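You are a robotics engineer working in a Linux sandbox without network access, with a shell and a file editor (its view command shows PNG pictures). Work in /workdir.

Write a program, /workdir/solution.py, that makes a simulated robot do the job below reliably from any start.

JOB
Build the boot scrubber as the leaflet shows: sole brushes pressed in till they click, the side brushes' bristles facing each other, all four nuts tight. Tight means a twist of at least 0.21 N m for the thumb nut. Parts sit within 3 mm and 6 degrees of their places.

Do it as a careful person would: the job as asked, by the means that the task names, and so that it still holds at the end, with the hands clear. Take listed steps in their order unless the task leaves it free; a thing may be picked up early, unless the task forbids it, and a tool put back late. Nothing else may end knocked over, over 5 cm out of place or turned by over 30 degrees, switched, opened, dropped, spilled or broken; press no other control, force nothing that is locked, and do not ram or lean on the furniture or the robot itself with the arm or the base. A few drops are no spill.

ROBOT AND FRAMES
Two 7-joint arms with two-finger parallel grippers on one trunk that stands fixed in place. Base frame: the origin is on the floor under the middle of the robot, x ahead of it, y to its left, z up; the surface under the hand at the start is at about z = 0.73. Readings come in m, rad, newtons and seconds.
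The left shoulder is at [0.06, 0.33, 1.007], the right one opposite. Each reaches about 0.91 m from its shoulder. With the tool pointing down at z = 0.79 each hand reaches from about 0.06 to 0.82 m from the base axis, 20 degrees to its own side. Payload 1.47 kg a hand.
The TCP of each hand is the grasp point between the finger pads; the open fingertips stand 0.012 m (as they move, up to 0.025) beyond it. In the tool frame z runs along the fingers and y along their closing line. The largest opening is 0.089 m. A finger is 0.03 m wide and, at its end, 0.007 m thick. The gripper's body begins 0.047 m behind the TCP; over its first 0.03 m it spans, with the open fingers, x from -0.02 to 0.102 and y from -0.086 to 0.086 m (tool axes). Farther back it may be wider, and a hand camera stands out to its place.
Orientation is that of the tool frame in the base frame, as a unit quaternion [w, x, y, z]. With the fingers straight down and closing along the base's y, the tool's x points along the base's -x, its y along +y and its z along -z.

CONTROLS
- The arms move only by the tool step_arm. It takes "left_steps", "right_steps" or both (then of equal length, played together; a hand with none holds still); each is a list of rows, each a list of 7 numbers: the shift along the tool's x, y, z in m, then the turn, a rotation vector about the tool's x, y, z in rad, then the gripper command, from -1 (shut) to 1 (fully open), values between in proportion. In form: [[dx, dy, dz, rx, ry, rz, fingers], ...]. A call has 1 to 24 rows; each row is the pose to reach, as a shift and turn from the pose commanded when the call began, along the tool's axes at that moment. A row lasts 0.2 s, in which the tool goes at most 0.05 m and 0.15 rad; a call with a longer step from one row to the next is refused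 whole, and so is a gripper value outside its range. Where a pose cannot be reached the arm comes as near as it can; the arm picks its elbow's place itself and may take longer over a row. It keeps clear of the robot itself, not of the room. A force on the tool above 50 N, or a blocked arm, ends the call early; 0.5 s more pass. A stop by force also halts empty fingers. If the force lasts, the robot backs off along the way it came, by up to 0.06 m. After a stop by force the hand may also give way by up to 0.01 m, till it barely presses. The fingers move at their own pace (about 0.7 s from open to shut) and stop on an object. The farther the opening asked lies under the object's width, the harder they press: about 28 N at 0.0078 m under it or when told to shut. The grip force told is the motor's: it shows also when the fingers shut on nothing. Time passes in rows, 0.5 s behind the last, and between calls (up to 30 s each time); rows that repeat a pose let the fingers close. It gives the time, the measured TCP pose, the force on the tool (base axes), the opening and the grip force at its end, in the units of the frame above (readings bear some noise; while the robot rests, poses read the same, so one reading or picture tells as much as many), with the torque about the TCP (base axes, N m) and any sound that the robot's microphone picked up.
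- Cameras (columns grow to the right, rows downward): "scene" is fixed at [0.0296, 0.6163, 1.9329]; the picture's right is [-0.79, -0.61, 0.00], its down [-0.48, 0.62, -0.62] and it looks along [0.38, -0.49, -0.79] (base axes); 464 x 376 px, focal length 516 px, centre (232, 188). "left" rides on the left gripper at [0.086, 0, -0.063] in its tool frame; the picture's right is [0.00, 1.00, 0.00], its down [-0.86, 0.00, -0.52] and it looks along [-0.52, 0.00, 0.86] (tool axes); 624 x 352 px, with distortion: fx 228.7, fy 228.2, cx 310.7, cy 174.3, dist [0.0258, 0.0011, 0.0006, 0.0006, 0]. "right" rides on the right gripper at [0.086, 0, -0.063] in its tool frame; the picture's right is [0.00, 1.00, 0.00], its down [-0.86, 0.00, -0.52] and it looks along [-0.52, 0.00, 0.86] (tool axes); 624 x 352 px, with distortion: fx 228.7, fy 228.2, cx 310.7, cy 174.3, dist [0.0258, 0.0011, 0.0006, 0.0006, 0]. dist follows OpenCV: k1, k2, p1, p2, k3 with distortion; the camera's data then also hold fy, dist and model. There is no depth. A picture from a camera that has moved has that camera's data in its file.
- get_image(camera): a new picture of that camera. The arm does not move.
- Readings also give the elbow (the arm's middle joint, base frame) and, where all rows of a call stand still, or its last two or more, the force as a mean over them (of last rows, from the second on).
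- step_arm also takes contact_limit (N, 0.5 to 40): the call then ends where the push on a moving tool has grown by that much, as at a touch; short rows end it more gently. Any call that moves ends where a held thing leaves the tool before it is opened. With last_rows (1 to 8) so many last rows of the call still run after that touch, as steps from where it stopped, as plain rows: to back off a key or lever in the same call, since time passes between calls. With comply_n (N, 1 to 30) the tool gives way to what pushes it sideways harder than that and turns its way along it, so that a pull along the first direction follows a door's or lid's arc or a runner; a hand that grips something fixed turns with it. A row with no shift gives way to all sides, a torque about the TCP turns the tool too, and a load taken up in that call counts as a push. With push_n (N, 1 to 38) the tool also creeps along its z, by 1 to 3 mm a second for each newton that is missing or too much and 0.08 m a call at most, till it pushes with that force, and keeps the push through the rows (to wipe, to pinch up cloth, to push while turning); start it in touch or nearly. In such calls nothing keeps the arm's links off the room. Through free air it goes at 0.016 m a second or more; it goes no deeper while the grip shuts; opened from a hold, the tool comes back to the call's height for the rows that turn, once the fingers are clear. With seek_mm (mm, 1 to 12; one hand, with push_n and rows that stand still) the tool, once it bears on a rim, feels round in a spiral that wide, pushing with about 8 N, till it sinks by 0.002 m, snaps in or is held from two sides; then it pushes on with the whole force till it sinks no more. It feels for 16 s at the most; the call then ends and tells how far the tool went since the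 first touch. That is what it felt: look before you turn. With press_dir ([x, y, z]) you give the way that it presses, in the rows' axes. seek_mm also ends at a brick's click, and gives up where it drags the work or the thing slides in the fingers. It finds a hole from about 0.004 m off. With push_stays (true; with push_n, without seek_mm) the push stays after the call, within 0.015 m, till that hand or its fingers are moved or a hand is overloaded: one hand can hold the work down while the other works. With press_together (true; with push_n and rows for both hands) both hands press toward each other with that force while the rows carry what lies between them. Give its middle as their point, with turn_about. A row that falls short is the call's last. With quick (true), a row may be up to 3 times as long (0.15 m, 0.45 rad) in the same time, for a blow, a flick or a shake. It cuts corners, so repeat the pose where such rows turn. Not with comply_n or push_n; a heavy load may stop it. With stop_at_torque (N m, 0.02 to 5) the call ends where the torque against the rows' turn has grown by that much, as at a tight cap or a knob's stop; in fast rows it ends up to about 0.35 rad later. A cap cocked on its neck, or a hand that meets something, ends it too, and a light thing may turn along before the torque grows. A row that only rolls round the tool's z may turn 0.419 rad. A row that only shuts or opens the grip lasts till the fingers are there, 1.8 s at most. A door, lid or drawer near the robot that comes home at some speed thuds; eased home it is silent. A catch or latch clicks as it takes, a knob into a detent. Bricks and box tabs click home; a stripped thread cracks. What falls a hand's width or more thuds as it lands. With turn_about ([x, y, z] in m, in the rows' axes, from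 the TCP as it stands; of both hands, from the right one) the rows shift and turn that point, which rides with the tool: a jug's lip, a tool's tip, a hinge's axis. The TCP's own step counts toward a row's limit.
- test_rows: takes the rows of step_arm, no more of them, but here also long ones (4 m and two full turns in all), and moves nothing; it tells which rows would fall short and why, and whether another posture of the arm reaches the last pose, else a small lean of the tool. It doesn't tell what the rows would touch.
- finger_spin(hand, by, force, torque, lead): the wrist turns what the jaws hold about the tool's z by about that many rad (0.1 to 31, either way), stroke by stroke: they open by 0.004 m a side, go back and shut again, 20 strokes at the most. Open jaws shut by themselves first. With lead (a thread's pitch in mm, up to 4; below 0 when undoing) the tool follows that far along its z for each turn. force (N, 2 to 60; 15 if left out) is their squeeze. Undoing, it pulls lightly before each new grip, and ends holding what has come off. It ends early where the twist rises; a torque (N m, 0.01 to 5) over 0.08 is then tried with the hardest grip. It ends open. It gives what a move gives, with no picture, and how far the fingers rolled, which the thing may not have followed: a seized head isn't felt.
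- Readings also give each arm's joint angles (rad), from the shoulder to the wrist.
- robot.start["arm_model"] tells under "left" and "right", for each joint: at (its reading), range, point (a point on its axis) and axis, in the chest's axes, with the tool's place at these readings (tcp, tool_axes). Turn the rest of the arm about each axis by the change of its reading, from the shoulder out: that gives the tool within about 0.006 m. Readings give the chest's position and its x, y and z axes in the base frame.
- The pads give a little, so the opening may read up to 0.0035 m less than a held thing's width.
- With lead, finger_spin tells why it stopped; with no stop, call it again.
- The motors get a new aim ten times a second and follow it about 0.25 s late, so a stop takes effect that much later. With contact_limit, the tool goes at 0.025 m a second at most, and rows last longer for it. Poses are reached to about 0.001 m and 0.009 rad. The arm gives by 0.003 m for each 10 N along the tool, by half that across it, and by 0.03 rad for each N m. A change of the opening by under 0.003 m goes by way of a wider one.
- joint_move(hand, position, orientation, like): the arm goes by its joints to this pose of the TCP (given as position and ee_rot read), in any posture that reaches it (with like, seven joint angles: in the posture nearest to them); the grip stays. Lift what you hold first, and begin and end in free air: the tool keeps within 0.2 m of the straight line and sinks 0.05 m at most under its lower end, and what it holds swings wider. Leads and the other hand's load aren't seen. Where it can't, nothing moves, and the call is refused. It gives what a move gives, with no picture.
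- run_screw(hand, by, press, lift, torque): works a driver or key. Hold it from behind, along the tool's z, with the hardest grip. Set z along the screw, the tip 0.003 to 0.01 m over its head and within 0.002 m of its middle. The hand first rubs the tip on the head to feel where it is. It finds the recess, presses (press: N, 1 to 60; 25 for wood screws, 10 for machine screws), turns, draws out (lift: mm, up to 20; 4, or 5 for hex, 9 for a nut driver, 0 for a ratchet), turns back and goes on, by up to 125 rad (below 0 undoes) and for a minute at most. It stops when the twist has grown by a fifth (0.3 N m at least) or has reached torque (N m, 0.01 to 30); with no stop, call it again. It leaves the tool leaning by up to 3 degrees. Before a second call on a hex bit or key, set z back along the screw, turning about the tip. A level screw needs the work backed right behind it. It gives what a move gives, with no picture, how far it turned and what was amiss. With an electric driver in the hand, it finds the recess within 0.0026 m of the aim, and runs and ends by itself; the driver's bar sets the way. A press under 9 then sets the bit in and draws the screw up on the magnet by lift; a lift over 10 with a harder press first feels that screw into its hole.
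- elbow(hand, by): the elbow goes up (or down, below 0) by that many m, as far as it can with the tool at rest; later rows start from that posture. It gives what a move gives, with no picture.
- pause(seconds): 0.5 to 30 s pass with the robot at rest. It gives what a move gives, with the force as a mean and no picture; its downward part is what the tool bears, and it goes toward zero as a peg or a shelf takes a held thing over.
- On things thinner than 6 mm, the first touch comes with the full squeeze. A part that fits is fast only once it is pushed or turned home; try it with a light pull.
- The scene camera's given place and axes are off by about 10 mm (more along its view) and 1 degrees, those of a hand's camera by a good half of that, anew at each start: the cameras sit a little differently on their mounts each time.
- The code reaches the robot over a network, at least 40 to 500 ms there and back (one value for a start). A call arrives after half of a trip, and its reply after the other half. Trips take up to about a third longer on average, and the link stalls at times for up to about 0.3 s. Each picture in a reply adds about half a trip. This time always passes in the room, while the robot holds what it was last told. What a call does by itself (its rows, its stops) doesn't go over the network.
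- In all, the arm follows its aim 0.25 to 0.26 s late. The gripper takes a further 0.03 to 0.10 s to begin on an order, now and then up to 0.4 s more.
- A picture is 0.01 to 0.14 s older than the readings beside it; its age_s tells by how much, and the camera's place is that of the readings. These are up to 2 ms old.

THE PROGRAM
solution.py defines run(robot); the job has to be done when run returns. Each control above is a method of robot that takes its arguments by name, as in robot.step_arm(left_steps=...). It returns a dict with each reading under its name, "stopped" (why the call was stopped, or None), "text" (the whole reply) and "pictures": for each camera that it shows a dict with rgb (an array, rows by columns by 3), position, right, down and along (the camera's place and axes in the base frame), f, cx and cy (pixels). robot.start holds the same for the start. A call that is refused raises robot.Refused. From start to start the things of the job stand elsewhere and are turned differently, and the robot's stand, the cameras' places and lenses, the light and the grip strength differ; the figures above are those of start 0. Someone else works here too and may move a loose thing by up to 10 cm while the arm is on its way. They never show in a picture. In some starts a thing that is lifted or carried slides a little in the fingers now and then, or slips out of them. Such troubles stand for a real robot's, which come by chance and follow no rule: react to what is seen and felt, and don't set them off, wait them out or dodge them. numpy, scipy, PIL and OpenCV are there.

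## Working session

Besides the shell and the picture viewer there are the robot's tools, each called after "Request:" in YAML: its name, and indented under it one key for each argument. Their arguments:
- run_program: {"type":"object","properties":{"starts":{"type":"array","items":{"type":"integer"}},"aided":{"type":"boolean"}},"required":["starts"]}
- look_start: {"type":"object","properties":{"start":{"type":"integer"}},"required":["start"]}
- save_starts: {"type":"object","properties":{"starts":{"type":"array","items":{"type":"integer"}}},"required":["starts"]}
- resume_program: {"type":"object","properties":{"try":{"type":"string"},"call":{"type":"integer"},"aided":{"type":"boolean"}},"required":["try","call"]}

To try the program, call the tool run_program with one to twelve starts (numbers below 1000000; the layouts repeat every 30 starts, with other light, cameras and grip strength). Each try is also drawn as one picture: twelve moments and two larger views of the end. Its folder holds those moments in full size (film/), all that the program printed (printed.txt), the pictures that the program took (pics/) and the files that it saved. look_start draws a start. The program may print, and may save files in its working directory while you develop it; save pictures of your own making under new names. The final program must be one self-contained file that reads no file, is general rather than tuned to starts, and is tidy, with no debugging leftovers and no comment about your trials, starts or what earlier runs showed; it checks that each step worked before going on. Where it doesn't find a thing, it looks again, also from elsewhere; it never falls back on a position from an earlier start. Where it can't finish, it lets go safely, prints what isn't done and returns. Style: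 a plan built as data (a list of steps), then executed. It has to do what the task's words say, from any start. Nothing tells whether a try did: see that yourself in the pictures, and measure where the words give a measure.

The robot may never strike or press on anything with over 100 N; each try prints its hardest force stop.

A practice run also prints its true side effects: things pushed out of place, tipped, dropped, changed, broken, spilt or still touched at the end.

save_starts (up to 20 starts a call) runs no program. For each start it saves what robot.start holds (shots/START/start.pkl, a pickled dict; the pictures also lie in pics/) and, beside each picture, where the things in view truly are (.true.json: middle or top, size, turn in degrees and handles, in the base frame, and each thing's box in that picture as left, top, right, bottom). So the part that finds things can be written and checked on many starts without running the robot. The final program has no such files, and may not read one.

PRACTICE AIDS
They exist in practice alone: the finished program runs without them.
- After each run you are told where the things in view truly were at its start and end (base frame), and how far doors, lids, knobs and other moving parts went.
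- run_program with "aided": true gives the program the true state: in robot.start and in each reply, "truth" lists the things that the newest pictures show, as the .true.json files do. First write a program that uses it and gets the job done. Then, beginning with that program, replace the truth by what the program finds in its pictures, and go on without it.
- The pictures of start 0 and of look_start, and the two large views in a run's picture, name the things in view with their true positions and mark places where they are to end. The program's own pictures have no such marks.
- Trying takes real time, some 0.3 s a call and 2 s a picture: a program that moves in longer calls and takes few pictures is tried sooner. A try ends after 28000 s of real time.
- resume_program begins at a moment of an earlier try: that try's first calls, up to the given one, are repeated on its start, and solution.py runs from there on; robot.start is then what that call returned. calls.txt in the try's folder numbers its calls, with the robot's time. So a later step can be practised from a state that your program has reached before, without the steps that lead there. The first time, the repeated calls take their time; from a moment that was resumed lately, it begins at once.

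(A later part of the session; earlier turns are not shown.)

```bash
cd /workdir; cat src/s5_plan.py
```

```text
# --------------------------------------------------------------------------------- the plan

@dataclass(eq=False)
class Step:
    text: str
    kind: Kind
    seat: np.ndarray    # the part's final pose in the station's frame
    rise: float         # how far above that it meets the walls or the studs
    proud: float = 0.0  # how far above it the part is let go, to be screwed down


def seat_at(x, y, height, yaw=0.0):
    return pose([x, y, PLATE + height], turn(yaw * Z))


def corner(x, y):
    return ('far ' if x > 0 else 'near ') + ('left' if y > 0 else 'right')


PLAN = (
    [Step(f'sole brush in the {name} pocket', SOLE, seat_at(POCKETS[index], 0, 0, np.pi / 2), 0.008)
     for name, index in (('far', 2), ('near', 0), ('middle', 1))]
    + [Step(f'mud bar in the {name} slot', BAR, seat_at(x, 0, 0, np.pi / 2), 0.020)
       for name, x in zip(('near', 'far'), SLOTS)]
    + [Step(f'sleeve on the {corner(x, y)} stud', SLEEVE, seat_at(x, y, 0), 0.099) for x, y in STUDS]
    + [Step(f'{name} side brush on its studs', SIDE, seat_at(0, y, 0.045, yaw), 0.054)
       for name, y, yaw in (('left', 0.092, np.pi), ('right', -0.092, 0.0))]
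    + [Step(f'thumb nut tight on the {corner(x, y)} stud', NUT, seat_at(x, y, 0.085), 0.014, 0.008) for x, y in STUDS])


# ----------------------------------------------------------------------------------- grasps

@dataclass(eq=False)
class Grasp:
    tool: np.ndarray  # in the part's frame
    width: float
    pitch: float
    cost: float
    is_straight: bool


def grasps_of(kind, width, height, depths, offsets, pitches, yaws=(0.0,), rolls=(0.0,)):
    """Ways to pinch a part at some height over its middle, the fingertips reaching `depth` past that point."""
    grasps = []
    for depth, offset, pitch, yaw, roll in itertools.product(depths, offsets, pitches, yaws, rolls):
        along, aside = (0, offset) if kind.is_round else (offset, 0)
        tool = (pose(kind.middle, turn(roll * X)) @ pose([along, 0, height], downward(yaw, pitch))
                @ pose([aside, 0, depth - fingertip(width)]))
        cost = 100 * (depths[0] - depth) + (60 if kind.is_round else 20) * abs(offset) + 2 * abs(pitch)
        if kind.solids.distance(carry(tool, HAND_SKIN)).min() > 0.004:
            grasps.append(Grasp(tool, width, pitch, cost + 0.1 * (pitch < 0), pitch == 0 and aside == 0))
    return sorted(grasps, key=lambda grasp: grasp.cost)


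def either_way(*values):
    return [0.0] + [sign * value for value in values for sign in (1, -1)]


GRASPS = {
    SOLE: grasps_of(SOLE, 0.036, -0.008, (0.008, 0.003), either_way(0.006, 0.012, 0.025), either_way(0.15, 0.3)),
    BAR: grasps_of(BAR, 0.006, 0.012, (0.010, 0.001), either_way(0.02), either_way(0.2, 0.4)),
    SLEEVE: grasps_of(SLEEVE, 0.02, 0.0165, (0.007, 0.003), either_way(0.008), either_way(0.25, 0.5, 0.8, 1.0, 1.5)),
    SIDE: grasps_of(SIDE, 0.051, 0.008, (0.010, 0.004), either_way(0.02, 0.04), either_way(0.2), (0.0, np.pi)),
    NUT: grasps_of(NUT, 0.029, 0.0025, (0.0065, 0.004), either_way(0.008),
                   either_way(0.3, 0.6, 0.8, 1.0, 1.25, 1.5, 1.85))}
GRASPS[NUT] += grasps_of(NUT, 0.029, 0.0025, (0.0,), either_way(0.008, 0.011), either_way(2.5, 2.65)[1:])
# For the long parts when they have toppled over.
SIDEWAYS = {
    SOLE: grasps_of(SOLE, 0.04, 0.008, (0.008,), either_way(0.04), (0.0,), (0.0, np.pi), [np.pi / 2]),
    BAR: grasps_of(BAR, 0.048, 0.0, (0.0017,), either_way(0.04, 0.052), (0.0,), (0.0, np.pi), [np.pi / 2]),
    SIDE: grasps_of(SIDE, 0.04, -0.004, (0.008,), either_way(0.04), (0.0,), (0.0, np.pi), span(np.pi / 2))}
LOOK_BACK = 0.07


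def alike(kind, frame):
    """The poses in which the part fills the same place."""
    count = 12 if kind.is_round else 1 if kind is SIDE else 2
    frames = [frame @ spin(2 * np.pi * k / count * Z) for k in range(count)]
    if kind is SLEEVE and abs(frame[2, 2]) < 0.7:
        frames += [each @ pose(2 * kind.middle, turn(np.pi * Y)) for each in frames]
    return frames


def attitude_of(part):
    """The way a part is set down when it is only to be moved: upright, or on its side as it lies."""
    if part.tilt < 0.9:
        return np.eye(3)
    return turn(np.pi / 2 * (Y if part.kind.is_round else X * np.sign(part.pose[2, 1])))


def grasps_for(part):
    return SIDEWAYS[part.kind] if part.tilt >= 0.9 and not part.kind.is_round else GRASPS[part.kind]


def set_down(place, grasp):
    """The poses in which a part may be let go at a place. A nut may lean or hang a little, since it settles."""
    if place.tilt > 0.1:
        return alike(place.kind, shifted(place.pose, 0.007 * (abs(grasp.pitch) > 2) * Z))
    lean = np.clip(grasp.pitch, -1, 1) - grasp.pitch
    if abs(lean) > 0.55:
        return []
    leaning = shifted(spin(lean * Y), -carry(spin(lean * Y), place.kind.skin)[:, 2].min() * Z)
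    return [frame @ leaning for frame in alike(place.kind, place.pose)]


@dataclass(eq=False)
class Move:
    """An arm takes a part with a grasp and brings it to a place."""
    arm: Arm
    part: Part
    hold: np.ndarray  # the part's pose, among those alike, to which the grasp refers
    grasp: Grasp
    opening: float
    place: Part
    goal: np.ndarray  # the part's pose when it is let go
    is_final: bool
    cost: float
    onward: object = None  # the other arm's move, if that takes the part over in the air


class Planner:
    """Chooses the part, the arm and the grasp for a step, by way of a free spot if need be."""

    def __init__(self, arms, station, fixed, loose, shunned):
        self.arms, self.station, self.fixed, self.loose = arms, station, fixed, loose
        self.floors, self.shunned, self.known = FLOORS.at(station), shunned, {}

    def obstacles(self, without=None):
        return self.fixed + TRUNK + bundle(part.solids for part in self.loose if part is not without)

    def stance(self, arm, tool, width, obstacles, away, rooms):
        """The cost of gripping at a pose and the room to leave beside each finger, or None.

        The hand must also be able to draw back by the shift `away`.
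        """
        stretches = [arm.chain.stretch(frame) for frame in (tool, shifted(tool, away))]
        if min(stretches) < 0.14 or max(stretches) > 0.64 or tool[2, 2] > -0.45:
            return None
        if any(length(carry(tool, -0.2 * Z)[:2] - other.rest[:2, 3]) < 0.15 for other in self.arms if other is not arm):
            return None
        obstacles, shut = obstacles.near(tool[:3, 3], 0.32), carry(tool, finger_skin(width))
        body = carry(tool, HAND_SKIN)
        if clearance(self.floors, np.r_[shut, body]) < 0.0012:
            return None
        close = obstacles.near(tool[:3, 3], 0.13)
        free = min(clearance(obstacles, body) - 0.002, clearance(close, shut))
        if free < 0.0015:
            return None
        best = None
        for room in rooms:
            opened = carry(tool, finger_skin(min(width + 2 * room, OPEN)))
            left = min(free, clearance(close, opened), clearance(self.floors, opened) + 0.006)
            if len(rooms) > 1:
                left = min(left, room)
            if best and left <= best[0]:
                continue
            best = left, room
            if left >= 0.008:
                break
        if best[0] < 0.0015 or clearance(obstacles, body + away) < 0.0035:
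            return None
        for frame in (tool, shifted(tool, away)):
            angles = arm.chain.solve(frame, 0.12)
            if angles is None or clearance(self.fixed, arm.chain.forearm(angles)) < 0.06:
                return None
        strain = ramp(max(stretches), 0.58, 0.64) + ramp(min(stretches), 0.22, 0.14)
        mishaps = sum(other is arm and length(frame[:3, 3] - tool[:3, 3]) < 0.02
                      and length(turn_of(inverse(frame) @ tool)) < 0.7 for other, frame in self.shunned)
        return 2 * ramp(best[0], 0.008, 0.0015) ** 2 + 0.5 * strain + mishaps ** 2, best[1]

    def best_stance(self, arm, grasp, frames, obstacles, away, rooms):
        """The cheapest stance among like poses of a part: its cost, its room and that pose."""
        def outlook(frame):
            tool = frame @ grasp.tool
            return 0.15 * (1 + tool[:2, 0] @ unit(self.station[:2, 3] - tool[:2, 3] + 1e-6))

        best = None
        for frame in sorted(frames, key=outlook):
            if best and outlook(frame) >= best[0]:
                break
            tool = frame @ grasp.tool
            shift = -LOOK_BACK * tool[:3, 2] if away is None else away
            stance = self.stance(arm, tool, grasp.width, obstacles, shift, rooms)
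            if stance and (not best or stance[0] + outlook(frame) < best[0]):
                best = stance[0] + outlook(frame), stance[1], frame
        return best

    def taking(self, arm, grasp, part, lifted):
        key = arm, grasp, part
            self.known[key] = self.best_stance(arm, grasp, alike(part.kind, part.pose), self.obstacles(lifted),
                                               None, (0.012, 0.008, 0.0055, 0.004, 0.003))

    def leaving(self, arm, grasp, place, rise, lifted):
        key = arm, grasp, place, rise
            self.known[key] = self.best_stance(arm, grasp, set_down(place, grasp), self.obstacles(lifted),
                                               (rise + 0.014) * Z, (0.003,))

    def move(self, part, place, rise, is_final, lifted, limit=np.inf):
        """The cheapest way to bring a part to a place in one go, or None."""
        best = None
        for grasp, arm in itertools.product(grasps_for(part), self.arms):
            if grasp.cost + 0.2 >= limit:
                break
            if is_final and part.kind is NUT and not grasp.is_straight:
                continue
            if max(length(thing.middle[:2] - arm.chain.shoulder[:2]) for thing in (part, place)) > 0.85:
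                continue
            start = self.taking(arm, grasp, part, lifted)
            end = start and grasp.cost + start[0] < limit and self.leaving(arm, grasp, place, rise, lifted)
            if end and grasp.cost + start[0] + end[0] < limit:
                limit = grasp.cost + start[0] + end[0]
                best = Move(arm, part, start[2], grasp, grasp.width + 2 * start[1], place, end[2], is_final, limit)
        return best

    def meeting(self, giver, first, taker, second):
        """A pose in the air at which one arm can take a part from the other, or None."""
        reaching = carry(second.tool, np.r_[HAND_SKIN, finger_skin(second.width + 0.024)])
        if clearance((HAND + fingers(first.width + 0.01)).at(first.tool), reaching) < 0.016:
            return None
        down, across = unit(first.tool[:3, 2] + second.tool[:3, 2]), unit(first.tool[:3, 2] - second.tool[:3, 2])
        level = np.c_[giver.side * X, -giver.side * Y, -Z] @ np.array([np.cross(across, down), across, down])
        for y, x, yaw in itertools.product(either_way(0.1), (0.5, 0.42, 0.58), either_way(0.4, 0.8)):
            frame = pose([x, y, STUD_TOP + 0.09], turn(yaw * Z) @ level) @ pose(-first.tool[:3, 3])
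            if all(self.stance(arm, frame @ grasp.tool, grasp.width, self.obstacles().grown(0.015),
                               -LOOK_BACK * (frame @ grasp.tool)[:3, 2], (0.012,))
                   for arm, grasp in ((giver, first), (taker, second))):
                return frame
        return None

    def relay(self, part, seat, rise):
        """A way to right a toppled part, by handing it from one arm to the other; or None."""
        pairs = itertools.product(SIDEWAYS.get(part.kind, []), GRASPS[part.kind], itertools.permutations(self.arms))
        for first, second, (giver, taker) in sorted(pairs, key=lambda pair: pair[0].cost + pair[1].cost):
            start = self.taking(giver, first, part, part)
            end = start and self.leaving(taker, second, seat, rise, part)
            frame = self.meeting(giver, first, taker, second) if end else None
            if frame is not None:
                place = Part(part.kind, frame)
                onward = Move(taker, place, frame, second, second.width + 0.024, seat, end[2], True, 0.0)
                return Move(giver, part, start[2], first, first.width + 2 * start[1], place, frame, False, 0.0, onward)
        return None

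    def free_spots(self, kind, attitude=np.eye(3)):
        """Places on the board for a part, those that both arms reach well coming first."""
        obstacles, spots = self.obstacles(), []
        lying = pose(rotation=attitude) @ pose(-kind.middle)
        lying = shifted(lying, -carry(lying, kind.skin)[:, 2].min() * Z)
        yaws = np.pi / 2 * np.arange(4 if kind is SIDE or attitude[2, 2] < 0.5 else 1 if kind.is_round else 2)
        for x, y, yaw in itertools.product((-0.176, -0.13, -0.07, 0.0, 0.07), np.arange(-0.39, 0.4, 0.03), yaws):
            frame = self.station @ pose([x, y, BOARD], turn(yaw * Z)) @ lying
            points = carry(frame, kind.skin[::3])
            rim = points + 0.008 * unit((points - carry(frame, kind.middle)) * [1, 1, 0])
            if (floor_height(self.station, rim) == BOARD).all():
                room = clearance(obstacles.near(frame[:3, 3], 0.16), points)
                if room > 0.012:
                    reach = [length(frame[:2, 3] - arm.chain.shoulder[:2]) for arm in self.arms]
                    cost = max(reach) + 0.3 * ramp(room, 0.05, 0.012) + 0.3 * ramp(min(reach), 0.33, 0.23)
                    spots.append((cost, Part(kind, frame)))
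        return [spot for _, spot in sorted(spots, key=lambda entry: entry[0])[:30]]

    def make_room(self, parts):
        """Shifts one of the parts just as it lies, or else one of their neighbours, to a free spot."""
        def nearness(other):
            return min(clearance(part.solids, carry(other.pose, other.kind.skin)) for part in parts)

        for part in sorted(self.loose, key=nearness)[:len(parts) + 3]:
            for spot in self.free_spots(part.kind, attitude_of(part)):
                move = self.move(part, spot, 0.0, False, part)
                if move:
                    return move
        return None

    def shelter(self, arm):
        """A free spot for the part that an arm holds, and the part's pose when it is let go there."""
        source = arm.move.part
        for spot in self.free_spots(source.kind) + self.free_spots(source.kind, attitude_of(source)):
            stance = self.leaving(arm, arm.move.grasp, spot, 0.0, None)
            if stance:
                return spot, stance[2]
        return source, arm.move.hold

    def spinner(self, nut, grasp):
        """The arm that is best placed to turn a nut, and the nut's pose as it is to be gripped."""
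        stances = [(stance[0], arm, stance[2]) for arm in self.arms
                   for stance in [self.leaving(arm, grasp, nut, LOOK_BACK, None)] if stance]
        if not stances:
            raise Setback('no hand can get at the thumb nut')
        return min(stances, key=lambda stance: stance[0])[1:]

    def choose(self, step):
        parts = [part for part in self.loose if part.kind is step.kind]
        if not parts:
            raise Setback(f'no loose {step.kind.name} is in sight')
        seat, rise, best = Part(step.kind, shifted(self.station @ step.seat, step.proud * Z)), step.rise - step.proud, None
        for part in parts:
            best = self.move(part, seat, rise, True, part, best.cost if best else np.inf) or best
        limit = best.cost - 1.5 if best else np.inf
        for spot, part in itertools.product(self.free_spots(step.kind) if limit > 1.5 else [], parts):
            move = self.move(part, spot, 0.0, False, part, limit)
            onward = move and self.move(spot, seat, rise, True, None, limit - move.cost)
            if onward:
                best, limit = move, move.cost + onward.cost - 0.5
        for part in parts:
            best = best or self.relay(part, seat, rise)
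        best = best or self.make_room(parts)
        if not best:
            raise Setback(f'no hand can get at a {step.kind.name}')
        return best
```

```bash
cd /workdir; cat src/s6_work.py
```

```text
# -------------------------------------------------------------------- moving and looking round

HOVER = STUD_TOP + 0.03
HEADROOM = 0.012
TOUR = [(0.03, 0.10, -1), (-0.08, 0.38, -1), (0.08, 0.31, 1), (-0.2, 0.08, 1), (-0.2, 0.33, 1)]
DETOURS = [(0, 0, 0), (0.07, 0.06, 0.7), (-0.03, -0.06, -0.7)]


def bend(start, goal, via, swivel, timing, count):
    """Poses along two straight legs; the tool turns during the share `timing` of the way."""
    corners = np.array([start[:2, 3], via, goal[:2, 3]])
    knots = np.cumsum(np.r_[0, length(np.diff(corners, axis=0)) + 0.001])
    shares = np.linspace(0, 1, count)
    turns, rest = ramp(shares, *timing)[:, None], turn_of(inverse(start) @ spin(-swivel * Z) @ goal)
    frames = np.tile(np.eye(4), (count, 1, 1))
    frames[:, :2, 3] = np.transpose([np.interp(shares * knots[-1], knots, corner) for corner in corners.T])
    frames[:, :3, :3] = (Rotation.from_rotvec(turns * swivel * Z).as_matrix() @ start[:3, :3]
                         @ Rotation.from_rotvec(turns * rest).as_matrix())
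    return frames


class Terrain:
    """A height map of the table, on which everything stands a little wider than it is."""

    PITCH = 0.003

    def __init__(self, station, solids):
        self.station, self.grid = station, level_grid(np.eye(4), (0, 1.2), span(0.9), 0, self.PITCH)
        self.floor, points = floor_height(station, self.grid), solids.skin(self.PITCH)
        heights = self.floor.copy()
        np.maximum.at(heights, self.cells(points), points[:, 2])
        self.heights = ndimage.maximum_filter(heights, 5)

    def cells(self, points):
        index = np.rint((points[..., :2] - self.grid[0, 0, :2]) / self.PITCH).astype(int)
        return tuple(np.moveaxis(np.clip(index, 0, np.array(self.floor.shape) - 1), -1, 0))

    def skim(self, frames, outline):
        """The poses at the heights at which an outline just clears everything."""
        points = outline @ frames[:, :3, :3].swapaxes(1, 2) + frames[:, None, :3, 3]
        frames[:, 2, 3] += HEADROOM + (self.heights[self.cells(points)] - points[..., 2]).max(1)
        return frames

    def hazard(self, track):
        """How badly a part would fare if it fell on this track: from a height, near the edge, onto others."""
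        cells = self.cells(track)
        near_edge = ramp(carry(inverse(self.station), track)[:, 0], -0.02, -0.22)
        on_others = self.heights[cells] > self.floor[cells] + 0.012
        harm = (track[:, 2] - self.floor[cells]) * (1 + 3 * near_edge + 2 * on_others)
        return length(np.diff(track, axis=0)) @ (harm[1:] + harm[:-1])


class Bench:
    """What is known of the table, and how the arms move over it and look at it."""

    def __init__(self, robot):
        self.robot, self.arms = robot, [Arm(robot, 'left'), Arm(robot, 'right')]
        self.station, self.leaflet, self.done, self.loose = None, Solids(), [], []
        self.parked, self.tours, self.shunned = set(), 0, []

    def built(self):
        return (STUD_SOLIDS + bundle(step.kind.solids.at(step.seat) for step in self.done)).at(self.station)

    def clutter(self, without=None):
        return self.built() + bundle(part.solids for part in self.loose if part is not without)

    def planner(self):
        fixed = (FITTINGS + WALLS).at(self.station) + self.leaflet + self.built()
        return Planner(self.arms, self.station, fixed, self.loose, self.shunned)

    def view(self, arm, reply):
        return View(arm, reply['pictures'][arm.name], bundle(each.solids() for each in self.arms))

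    def look(self, arm):
        return self.view(arm, self.robot.get_image(camera=arm.name))

    def has_room(self, arm, frame, room):
        """Whether the arm reaches a pose with that much room between its hand and the walls."""
        walls = Solids() if self.station is None else WALLS.at(self.station) + self.leaflet
        return clearance(walls, carry(frame, arm.outline())) > room and arm.chain.solve(frame) is not None

    def raised(self, arm, frame, level):
        """A pose within reach over the given one, in which the hand and its load are above a level."""
        frame = shifted(frame, max(0, level - carry(frame, arm.outline())[:, 2].min()) * Z)
        inward = unit((arm.chain.shoulder - frame[:3, 3]) * [1, 1, 0])
        for pull, way, roll in itertools.product((0, 0.01, 0.02, 0.04, 0.07, 0.1, 0.15),
                                                 (inward, Y, -inward, unit(inward + Y)), (0, 0.3, -0.3)):
            target = shifted(frame, pull * way) @ spin(roll * Z)
            if self.has_room(arm, target, 0.025):
                return target
        raise Setback(f'the {arm.name} hand cannot get up from there')

    def rise(self, arm):
        """Goes straight up as far as there is room, and on to the height for travelling."""
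        top, lifted = self.raised(arm, arm.aim, HOVER), arm.aim
        for height in np.arange(top[2, 3] - arm.aim[2, 3], 0.001, -0.01)[::-1]:
            if self.has_room(arm, shifted(arm.aim, height * Z), 0.025):
                lifted = shifted(arm.aim, height * Z)
            elif lifted is not arm.aim:
                break
        for target in (lifted, top):
            if not np.allclose(target, arm.aim, atol=0.002):
                arm.line(target, step=0.02, settle=1)

    def is_free(self, arm, postures):
        """Whether the hand and its load keep clear of everything as the joints pass through postures."""
        obstacles = TRUNK + bundle(other.solids() + other.load() for other in self.arms if other is not arm)
        if self.station is not None:
            obstacles = obstacles + FLOORS.at(self.station) + self.planner().obstacles()
        outline, rooms = arm.outline(), []
        for first, second in itertools.pairwise(postures):
            for angles in np.linspace(first, second, 2 + int(np.abs(second - first).max() / 0.12)):
                frame = arm.chain.forward(angles)[0]
                rooms.append(clearance(obstacles.near(carry(frame, -0.1 * Z), 0.26), carry(frame, outline)))
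        return min(rooms) > min(0.022, rooms[0] - 0.004, rooms[-1] - 0.004)

    def routes(self, arm, target):
        """Lists of poses that end at the target, the more direct ones first."""
        hub = np.array([0.42, arm.side * 0.15, 0])
        yield [target]
        for level, inset in ((HOVER + 0.06, 0), (HOVER + 0.03, 0.1), (HOVER + 0.16, 0), (HOVER + 0.12, 0.16)):
            first, last = (self.raised(arm, shifted(frame, inset * unit((hub - frame[:3, 3]) * [1, 1, 0])), level)
                           for frame in (arm.aim, target))
            yield from ([first, target], [last, target], [first, last, target])
        for yaw in (0, 1.5, -1.5, 2.5):
            yield [first, pose(hub + 1.12 * Z, downward(np.pi + yaw)), last, target]

    def swing(self, arm, target):
        for route in self.routes(arm, target):
            postures = [arm.chain.solve(frame) for frame in route]
            if all(angles is not None for angles in postures) and self.is_free(arm, [arm.angles] + postures):
                self.parked.discard(arm)
                if all(arm.swing(frame, angles) for frame, angles in zip(route, postures)):
                    return
        raise Setback(f'the {arm.name} arm has no free way')

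    def park(self, arm):
        if arm not in self.parked:
            self.swing(arm, arm.rest)
            self.parked.add(arm)

    def travel(self, arm, target):
        for other in self.arms:
            if other is not arm:
                self.park(other)
        self.swing(arm, target)

    def low_ways(self, arm, goal):
        """Lists of poses that skim over the table to above a goal, the least hazardous first."""
        start, outline = arm.aim, arm.outline()
        postures = [arm.chain.solve(frame) for frame in (start, goal)]
        if any(angles is None for angles in postures):
            return
        rough = (postures[1] - postures[0])[[0, 6]] @ np.sign(arm.chain.forward(postures[0])[2][[0, 6], 2])
        swivel = rough + np.angle(complex(*goal[:2, 1]) / complex(*start[:2, 1]) * np.exp(-1j * rough))
        terrain = Terrain(self.station, FITTINGS.at(self.station) + self.leaflet + self.clutter())
        vias = level_grid(self.station, (-0.2, 0.15), span(0.42), 0, 0.04)[..., :2].reshape(-1, 2)
        legs = length(vias - start[:2, 3]) + length(vias - goal[:2, 3])

        def hazard(way):
            frames = terrain.skim(bend(start, goal, way[0], swivel, way[2], 32), outline[::2])
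            return terrain.hazard(np.r_[[start], frames, [goal]][:, :3] @ np.r_[arm.held.middle, 1])

        ways = [(via, leg, timing) for via, leg in zip(vias, legs) if leg < legs.min() + 0.3
                for timing in ((0, 0.5), (0.1, 0.9), (0.5, 1))]
        for via, leg, timing in sorted(ways, key=hazard)[:120]:
            count = 4 + int(max(leg / 0.008, (abs(swivel) + angle(start[:3, 2], goal[:3, 2])) / np.ptp(timing) / 0.07))
            frames = terrain.skim(bend(start, goal, via, swivel, timing, count), outline)
            frames[:, 2, 3] = ndimage.minimum_filter1d(ndimage.maximum_filter1d(frames[:, 2, 3], 7), 5)
            frames[-1, 2, 3] = max(frames[-1, 2, 3], goal[2, 3])
            yield frames

    def can_follow(self, arm, frames):
        obstacles = TRUNK + WALLS.at(self.station) + bundle(other.solids() for other in self.arms if other is not arm)
        roll = arm.angles[6]
        for frame in frames[::3]:
            angles = arm.chain.solve(frame, 0.1)
            if angles is None or abs(angles[6] - roll) > 1.5 or clearance(obstacles, carry(frame, HAND_SKIN)) < 0.004:
                return False
            roll = angles[6]
        return True

    def ferry(self, arm, goal):
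        """Carries a part to above a goal, low over the table so that it cannot fall far."""
        for frames in self.low_ways(arm, goal):
            if self.can_follow(arm, frames):
                return arm.follow([between(first, second, share) for first, second in itertools.pairwise([arm.aim, *frames])
                                   for count in [1 + int(length(second[:3, 3] - first[:3, 3]) / 0.04)]
                                   for share in np.arange(1, count + 1) / count], touch=8)
        self.rise(arm)
        self.travel(arm, self.raised(arm, goal, HOVER))

    def looks(self, arm, stops):
        """Pictures from poses given as x, y, z, yaw and pitch, each drawn in to where the arm reaches."""
        views, shoulder = [], arm.chain.shoulder[:2]
        if arm.opening < OPEN:
            arm.grip(OPEN)
        for x, y, z, yaw, pitch in stops:
            outward = [x, y] - shoulder
            place = shoulder + unit(outward) * np.clip(length(outward), 0.27, 0.62 if pitch else 0.66)
            with contextlib.suppress(Setback):
                self.travel(arm, self.raised(arm, pose([*place, z], downward(yaw, pitch)), HOVER))
                views.append(self.look(arm))
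        return views

    def circle_base(self, arm):
        x, y = self.station[:2, 3]
        bearing = np.arctan2(y - arm.chain.shoulder[1], x - arm.chain.shoulder[0])
        return self.looks(arm, [(x, y, 0.93, bearing + arm.side * (0.6 + 1.7 * k), 0) for k in range(4)])

    def tour(self, arm):
        """Pictures of the arm's half of the table, from other places on each round."""
        ahead, aside, swivel = DETOURS[self.tours % len(DETOURS)]
        return self.looks(arm, [(*carry(self.station, [x + ahead, arm.side * (y + aside), 1.0]),
                                 arm.side * (facing * np.pi / 2 + swivel), 0.3) for x, y, facing in TOUR])

    def find_station(self, views):
        """Finds the base, calibrates both cameras on it and finds all the parts."""
        for arm in self.arms:
            arm.gain = white_balance([view for view in views if view.arm is arm])
        self.station = find_plate(views)
        if self.station is None:
            raise Setback("the scrubber's base is not in sight")
        self.leaflet = LEAFLET.grown(0.04).at(self.station @ leaflet_frame(0.205, 0, 0))
        stations, survey = [], []
        for arm in self.arms:
            close, wide = self.circle_base(arm), self.tour(arm)
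            if min(len(close), len(wide)) < 3:
                raise Setback(f'the {arm.name} camera could not be brought over the base')
            stations.append(calibrate(arm, close, wide + [view for view in views if view.arm is arm], self.station))
            survey += close + wide
        if length(stations[0][:3, 3] - stations[1][:3, 3]) > 0.002:
            raise Setback('the two cameras disagree about the base')
        self.station = between(*stations, 0.5)
        self.leaflet = find_leaflet(survey, self.station)
        self.find_loose(survey)

    def follow_station(self, views):
        """Moves the station's frame where the pictures show that the base has been pushed."""
        others = self.clutter() + bundle(arm.load() for arm in self.arms)
        stays, moved = (fit(views, BASE_EDGES, self.station, PLATE * Z, ON_FLOOR, reaches, others=others)
                        for reaches in ((), (0.005, 0.003, 0.002, 0.001)))
        if moved[1] > max(0.45, stays[1] + 0.1) and moved[2] > 30:
            self.station = moved[0]

    def find_loose(self, views):
        """Brings the list of loose parts up to date."""
        built = self.built()
        for kind in KINDS:
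            count = kind.count - sum(step.kind is kind for step in self.done)
            known = [confirmed(part, views, self.station, built) for part in self.loose if part.kind is kind]
            if sum(part.score > 0.55 for part in known) != count:
                known = find_parts(kind, count, views, self.station, built)
            self.loose = [part for part in self.loose if part.kind is not kind] + known

    def survey(self):
        self.tours += 1
        views = [view for arm in self.arms for view in self.tour(arm)]
        self.follow_station(views)
        return views


# ---------------------------------------------------------------------------------- the work

NEARLY_THERE = stiffness_of([0.004, 0.004, 0.0005, 0.01, 0.01, 0.03])
IN_HAND = [0.003, 0.0004, 0.004, 0.003, 0.02, 0.004]
SLACK = 0.008  # how far a part may have slid in the fingers unseen
NUDGES = [0.0007 * np.array([x, y, 0]) for x, y in sorted(
    itertools.product(range(-2, 3), repeat=2), key=lambda nudge: np.hypot(*nudge))][:13]
TWIST, THREAD_PITCH = 0.3, 1.25
ROUNDS = 8


class Job(Bench):
    """Carries out the steps of the plan."""

    def begin(self):
        views = [self.view(arm, self.robot.start) for arm in self.arms]
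        for attempt in range(4):
            try:
                return self.find_station(views)
            except Setback as setback:
                print(f'Looking again: {setback}.')
                self.tours += 1
                views = [view for arm in self.arms for view in self.looks(
                    arm, [(0.45, arm.side * y, 1.12, attempt + arm.side * np.pi / 2, 0) for y in (0.05, 0.3)])]
        raise Setback("the scrubber's base was not found")

    def grab(self, move, tool):
        """Goes along the fingers to a pose and shuts them on the part; else it draws back."""
        arm, name, outlook = move.arm, move.part.kind.name, move.arm.aim
        arm.move = move
        if not (arm.line(tool @ pose(-0.035 * Z), step=0.005, touch=6) and arm.line(arm.exact(tool), step=0.004, touch=6)):
            arm.line(outlook, step=0.01)
            raise Setback(f'the fingers met something on their way to the {name}')
        arm.grip(0)
        if not arm.holds():
            arm.grip(move.opening)
            arm.line(outlook, step=0.01)
            raise Setback(f'the fingers did not close on the {name}')
        lag = (inverse(arm.pose) @ tool)[:3, 3] * [1, 0, 1]
        arm.held = Part(move.part.kind, pose(lag) @ inverse(move.grasp.tool))

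    def take(self, move):
        arm, kind = move.arm, move.part.kind
        outlook = move.hold @ move.grasp.tool @ pose(-LOOK_BACK * Z)
        self.travel(arm, self.raised(arm, outlook, HOVER))
        arm.opening = move.opening
        arm.line(outlook, settle=3)
        seen = Part(kind, move.hold).refit([self.look(arm)], NEARLY_THERE, (0.004, 0.003, 0.002, 0.0015),
                                           self.clutter(without=move.part))
        if seen.score < 0.35:
            raise Setback(f'the {kind.name} is not where it was seen')
        self.grab(move, seen.pose @ move.grasp.tool)
        self.loose.remove(move.part)

    def hand_over(self, giver, move):
        """Passes the part to the other arm, whose move this is."""
        self.bring(giver, move.hold, 0.0)
        tool, taker = giver.pose @ giver.held.pose @ move.grasp.tool, move.arm
        taker.grip(move.opening)
        self.swing(taker, tool @ pose(-LOOK_BACK * Z))
        self.grab(move, tool)
        self.let_go(giver)
        giver.line(giver.aim @ pose(-LOOK_BACK * Z), step=0.01)
        self.park(giver)

    def regard(self, arm):
        """Takes a picture to see whether the part has slid in the fingers, and returns it."""
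        view, kind = self.look(arm), arm.held.kind
        frame, score, _ = max((fit([view], kind.close_edges, view.tool @ shifted(arm.held.pose, slide * Z), kind.middle,
                                   stiffness_of(IN_HAND, view.tool[:3, :3]), (0.003, 0.002, 0.0015, 0.001), kind.solids)
                               for slide in either_way(0.005)), key=lambda result: result[1])
        if score < 0.25:
            raise Setback(f'the {kind.name} sits askew in the fingers')
        shift = carry(inverse(view.tool) @ frame, kind.middle) - arm.held.middle
        has_slid = abs(shift[2]) > 0.0035 and kind is not BAR
        arm.held = Part(kind, shifted(arm.held.pose, has_slid * shift * [1, 0, 1]), score)
        return view

    def bring(self, arm, goal, height):
        """Carries the held part to some height over a goal."""
        self.ferry(arm, arm.tool_for(goal, height))
        arm.line(arm.tool_for(goal, height), step=0.004, settle=1, touch=3)
        if not arm.holds():
            raise Setback(f'the {arm.held.kind.name} is no longer in the fingers')

    def let_go(self, arm):
        arm.grip(arm.move.grasp.width + 0.0065)
        arm.held = None

    def set_aside(self, arm, place, goal):
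        self.bring(arm, goal, HEADROOM)
        arm.sink(HEADROOM + SLACK)
        self.let_go(arm)
        self.loose.append(Part(place.kind, place.pose))
        self.rise(arm)

    def seek_in(self, arm, goal):
        """Lowers a part, the robot feeling round for the way wherever it catches. Tells whether it went in."""
        kind = arm.held.kind
        for reach in (3, 3, 5):
            arm.sink(arm.height_over(goal) + SLACK)
            if kind is SLEEVE and arm.height_over(goal) < SLACK:
                return True
            arm.press(20 if kind is SOLE else 6, seek=reach)
            if kind is SOLE and not arm.heard_click and arm.height_over(goal) < 0.006:
                arm.press(28)
            if arm.heard_click if kind is SOLE else arm.height_over(goal) < 0.0035:
                return True
            arm.line(shifted(arm.aim, 0.003 * Z), step=0.003)
        return False

    def nudge_in(self, arm, goal):
        """Lowers a part, trying a little to one side or another wherever it catches. Tells whether it went in."""
        for nudge in NUDGES[:1] + NUDGES + NUDGES[:9]:
            arm.line(arm.exact(arm.tool_for(shifted(goal, nudge), arm.height_over(goal))), step=0.001, touch=3)
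            arm.sink(arm.height_over(goal) + SLACK)
            if arm.height_over(goal) < SLACK:
                return True
            arm.line(shifted(arm.aim, 0.003 * Z), step=0.003)
        return False

    def insert(self, arm, step, goal):
        goal, above = inverse(self.station) @ goal, step.rise - step.proud + HEADROOM
        self.bring(arm, self.station @ goal, above)
        for _ in range(2):
            self.follow_station([self.regard(arm)])
            arm.line(arm.tool_for(self.station @ goal, above), step=0.002, touch=3)
            arm.line(arm.exact(arm.tool_for(self.station @ goal, above - 0.005)), step=0.0015, touch=3)
            if (self.nudge_in if step.kind in (BAR, SIDE) else self.seek_in)(arm, self.station @ goal):
                return self.let_go(arm)
            arm.line(shifted(arm.aim, (above - arm.height_over(self.station @ goal)) * Z), step=0.004, settle=1)
        raise Setback(f'the {step.kind.name} does not go in')

    def on_seat(self, step, views):
        """How far above its seat the pictures show the step's part, or None if it is not there."""
        seat = self.station @ step.seat
        spreads = stiffness_of([0.0008, 0.0008, 0.003, 0.02, 0.02, 0.02])
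        part = max((Part(step.kind, shifted(seat, height * Z)).refit(views, spreads, (0.003, 0.002, 0.0015), self.clutter())
                    for height in np.arange(0, 1.6 * step.proud + 0.001, 0.004)), key=lambda part: part.score)
        x, y, height = part.middle - carry(seat, step.kind.middle)
        is_there = np.hypot(x, y) < 0.003 and part.tilt < 0.1 and abs(height) < 0.0025 + 1.6 * step.proud
        return height if is_there and part.score > (0.28 if step.kind is NUT else 0.42) else None

    def tighten(self, step, arm=None):
        """Runs a nut down its stud and tightens it, starting from any arm unless one is there."""
        seat, grasp = self.station @ step.seat, GRASPS[NUT][0]
        if arm is None:
            arm, frame = self.planner().spinner(Part(NUT, seat), grasp)
            self.travel(arm, shifted(frame @ grasp.tool, LOOK_BACK * Z))
            arm.grip(grasp.width + 0.016)
        is_tight = False
        for _ in range(8):
            height = self.on_seat(step, [self.look(arm)])
            if height is None:
                raise Setback('the thumb nut is not on its stud')
            if is_tight and height < 0.0015:
                return self.rise(arm)
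            facing = downward(np.arctan2(-arm.pose[1, 0], -arm.pose[0, 0]))
            arm.opening = grasp.width + 0.012
            arm.line(arm.exact(pose(carry(seat, grasp.tool[:3, 3] + max(height, 0) * Z), facing)), step=0.004, settle=1)
            is_tight = 'twist' in arm.call('finger_spin', hand=arm.name, by=16, torque=TWIST, lead=THREAD_PITCH)
            arm.aim, arm.opening = arm.pose.copy(), arm.gap
        raise Setback('the thumb nut does not run down')

    @contextlib.contextmanager
    def trying(self, tool, arm):
        """Remembers a pose of the tool at which something went wrong, so that the next try differs."""
        self.shunned.append((arm, tool))
        yield
        self.shunned.pop()

    def advance(self, step):
        """Makes the next move toward a step. Tells whether that completes it."""
        self.free_hands()
        move = self.planner().choose(step)
        with self.trying(move.hold @ move.grasp.tool, move.arm):
            self.take(move)
        if move.onward:
            self.hand_over(move.arm, move.onward)
            move = move.onward
        with self.trying(move.goal @ move.grasp.tool, move.arm):
            if not move.is_final:
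                self.set_aside(move.arm, move.place, move.goal)
                return False
            self.insert(move.arm, step, move.goal)
        if step.kind is NUT:
            self.tighten(step, move.arm)
        else:
            self.rise(move.arm)
            if self.on_seat(step, [self.look(move.arm)]) is None:
                raise Setback(f'the {step.kind.name} is not seen in its place')
        return True

    def free_hands(self):
        """Brings both hands up, after setting aside what they still hold."""
        for arm in self.arms:
            if not (arm.held and arm.holds()):
                arm.held = None
                self.rise(arm)
        for arm in self.arms:
            if arm.held:
                self.park(next(other for other in self.arms if other is not arm))
                self.set_aside(arm, *self.planner().shelter(arm))

    def take_stock(self, step):
        """Looks everything over. Tells whether the step is complete after all."""
        self.free_hands()
        views = self.survey()
        is_there = self.on_seat(step, best_views(views, carry(self.station, step.seat[:3, 3]), 4)) is not None
        if is_there and (step.kind is not SOLE or any(arm.heard_click for arm in self.arms)):
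            self.done.append(step)
            self.find_loose(views)
            self.done.pop()
            if step.kind is NUT:
                self.tighten(step)
            return True
        self.find_loose(views)
        return False

    def carry_out(self, step):
        for arm in self.arms:
            arm.heard_click = False
        for action in (self.advance, self.take_stock) * ROUNDS:
            try:
                if action(step):
                    return self.done.append(step)
            except Setback as setback:
                print(f'Setback with the {step.text}: {setback}.')
        raise Setback(f'the {step.text} failed again and again')

    def leave(self):
        with contextlib.suppress(Setback):
            self.free_hands()
        for arm in self.arms:
            with contextlib.suppress(Setback):
                self.park(arm)


def run(robot):
    job = Job(robot)
    try:
        job.begin()
        for step in PLAN:
            job.carry_out(step)
    except Setback as setback:
        print(f'Stopped: {setback}.')
    job.leave()
    missing = [step.text for step in PLAN if step not in job.done]
    print('Not done: ' + '; '.join(missing) + '.' if missing else 'The boot scrubber is built.')
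```

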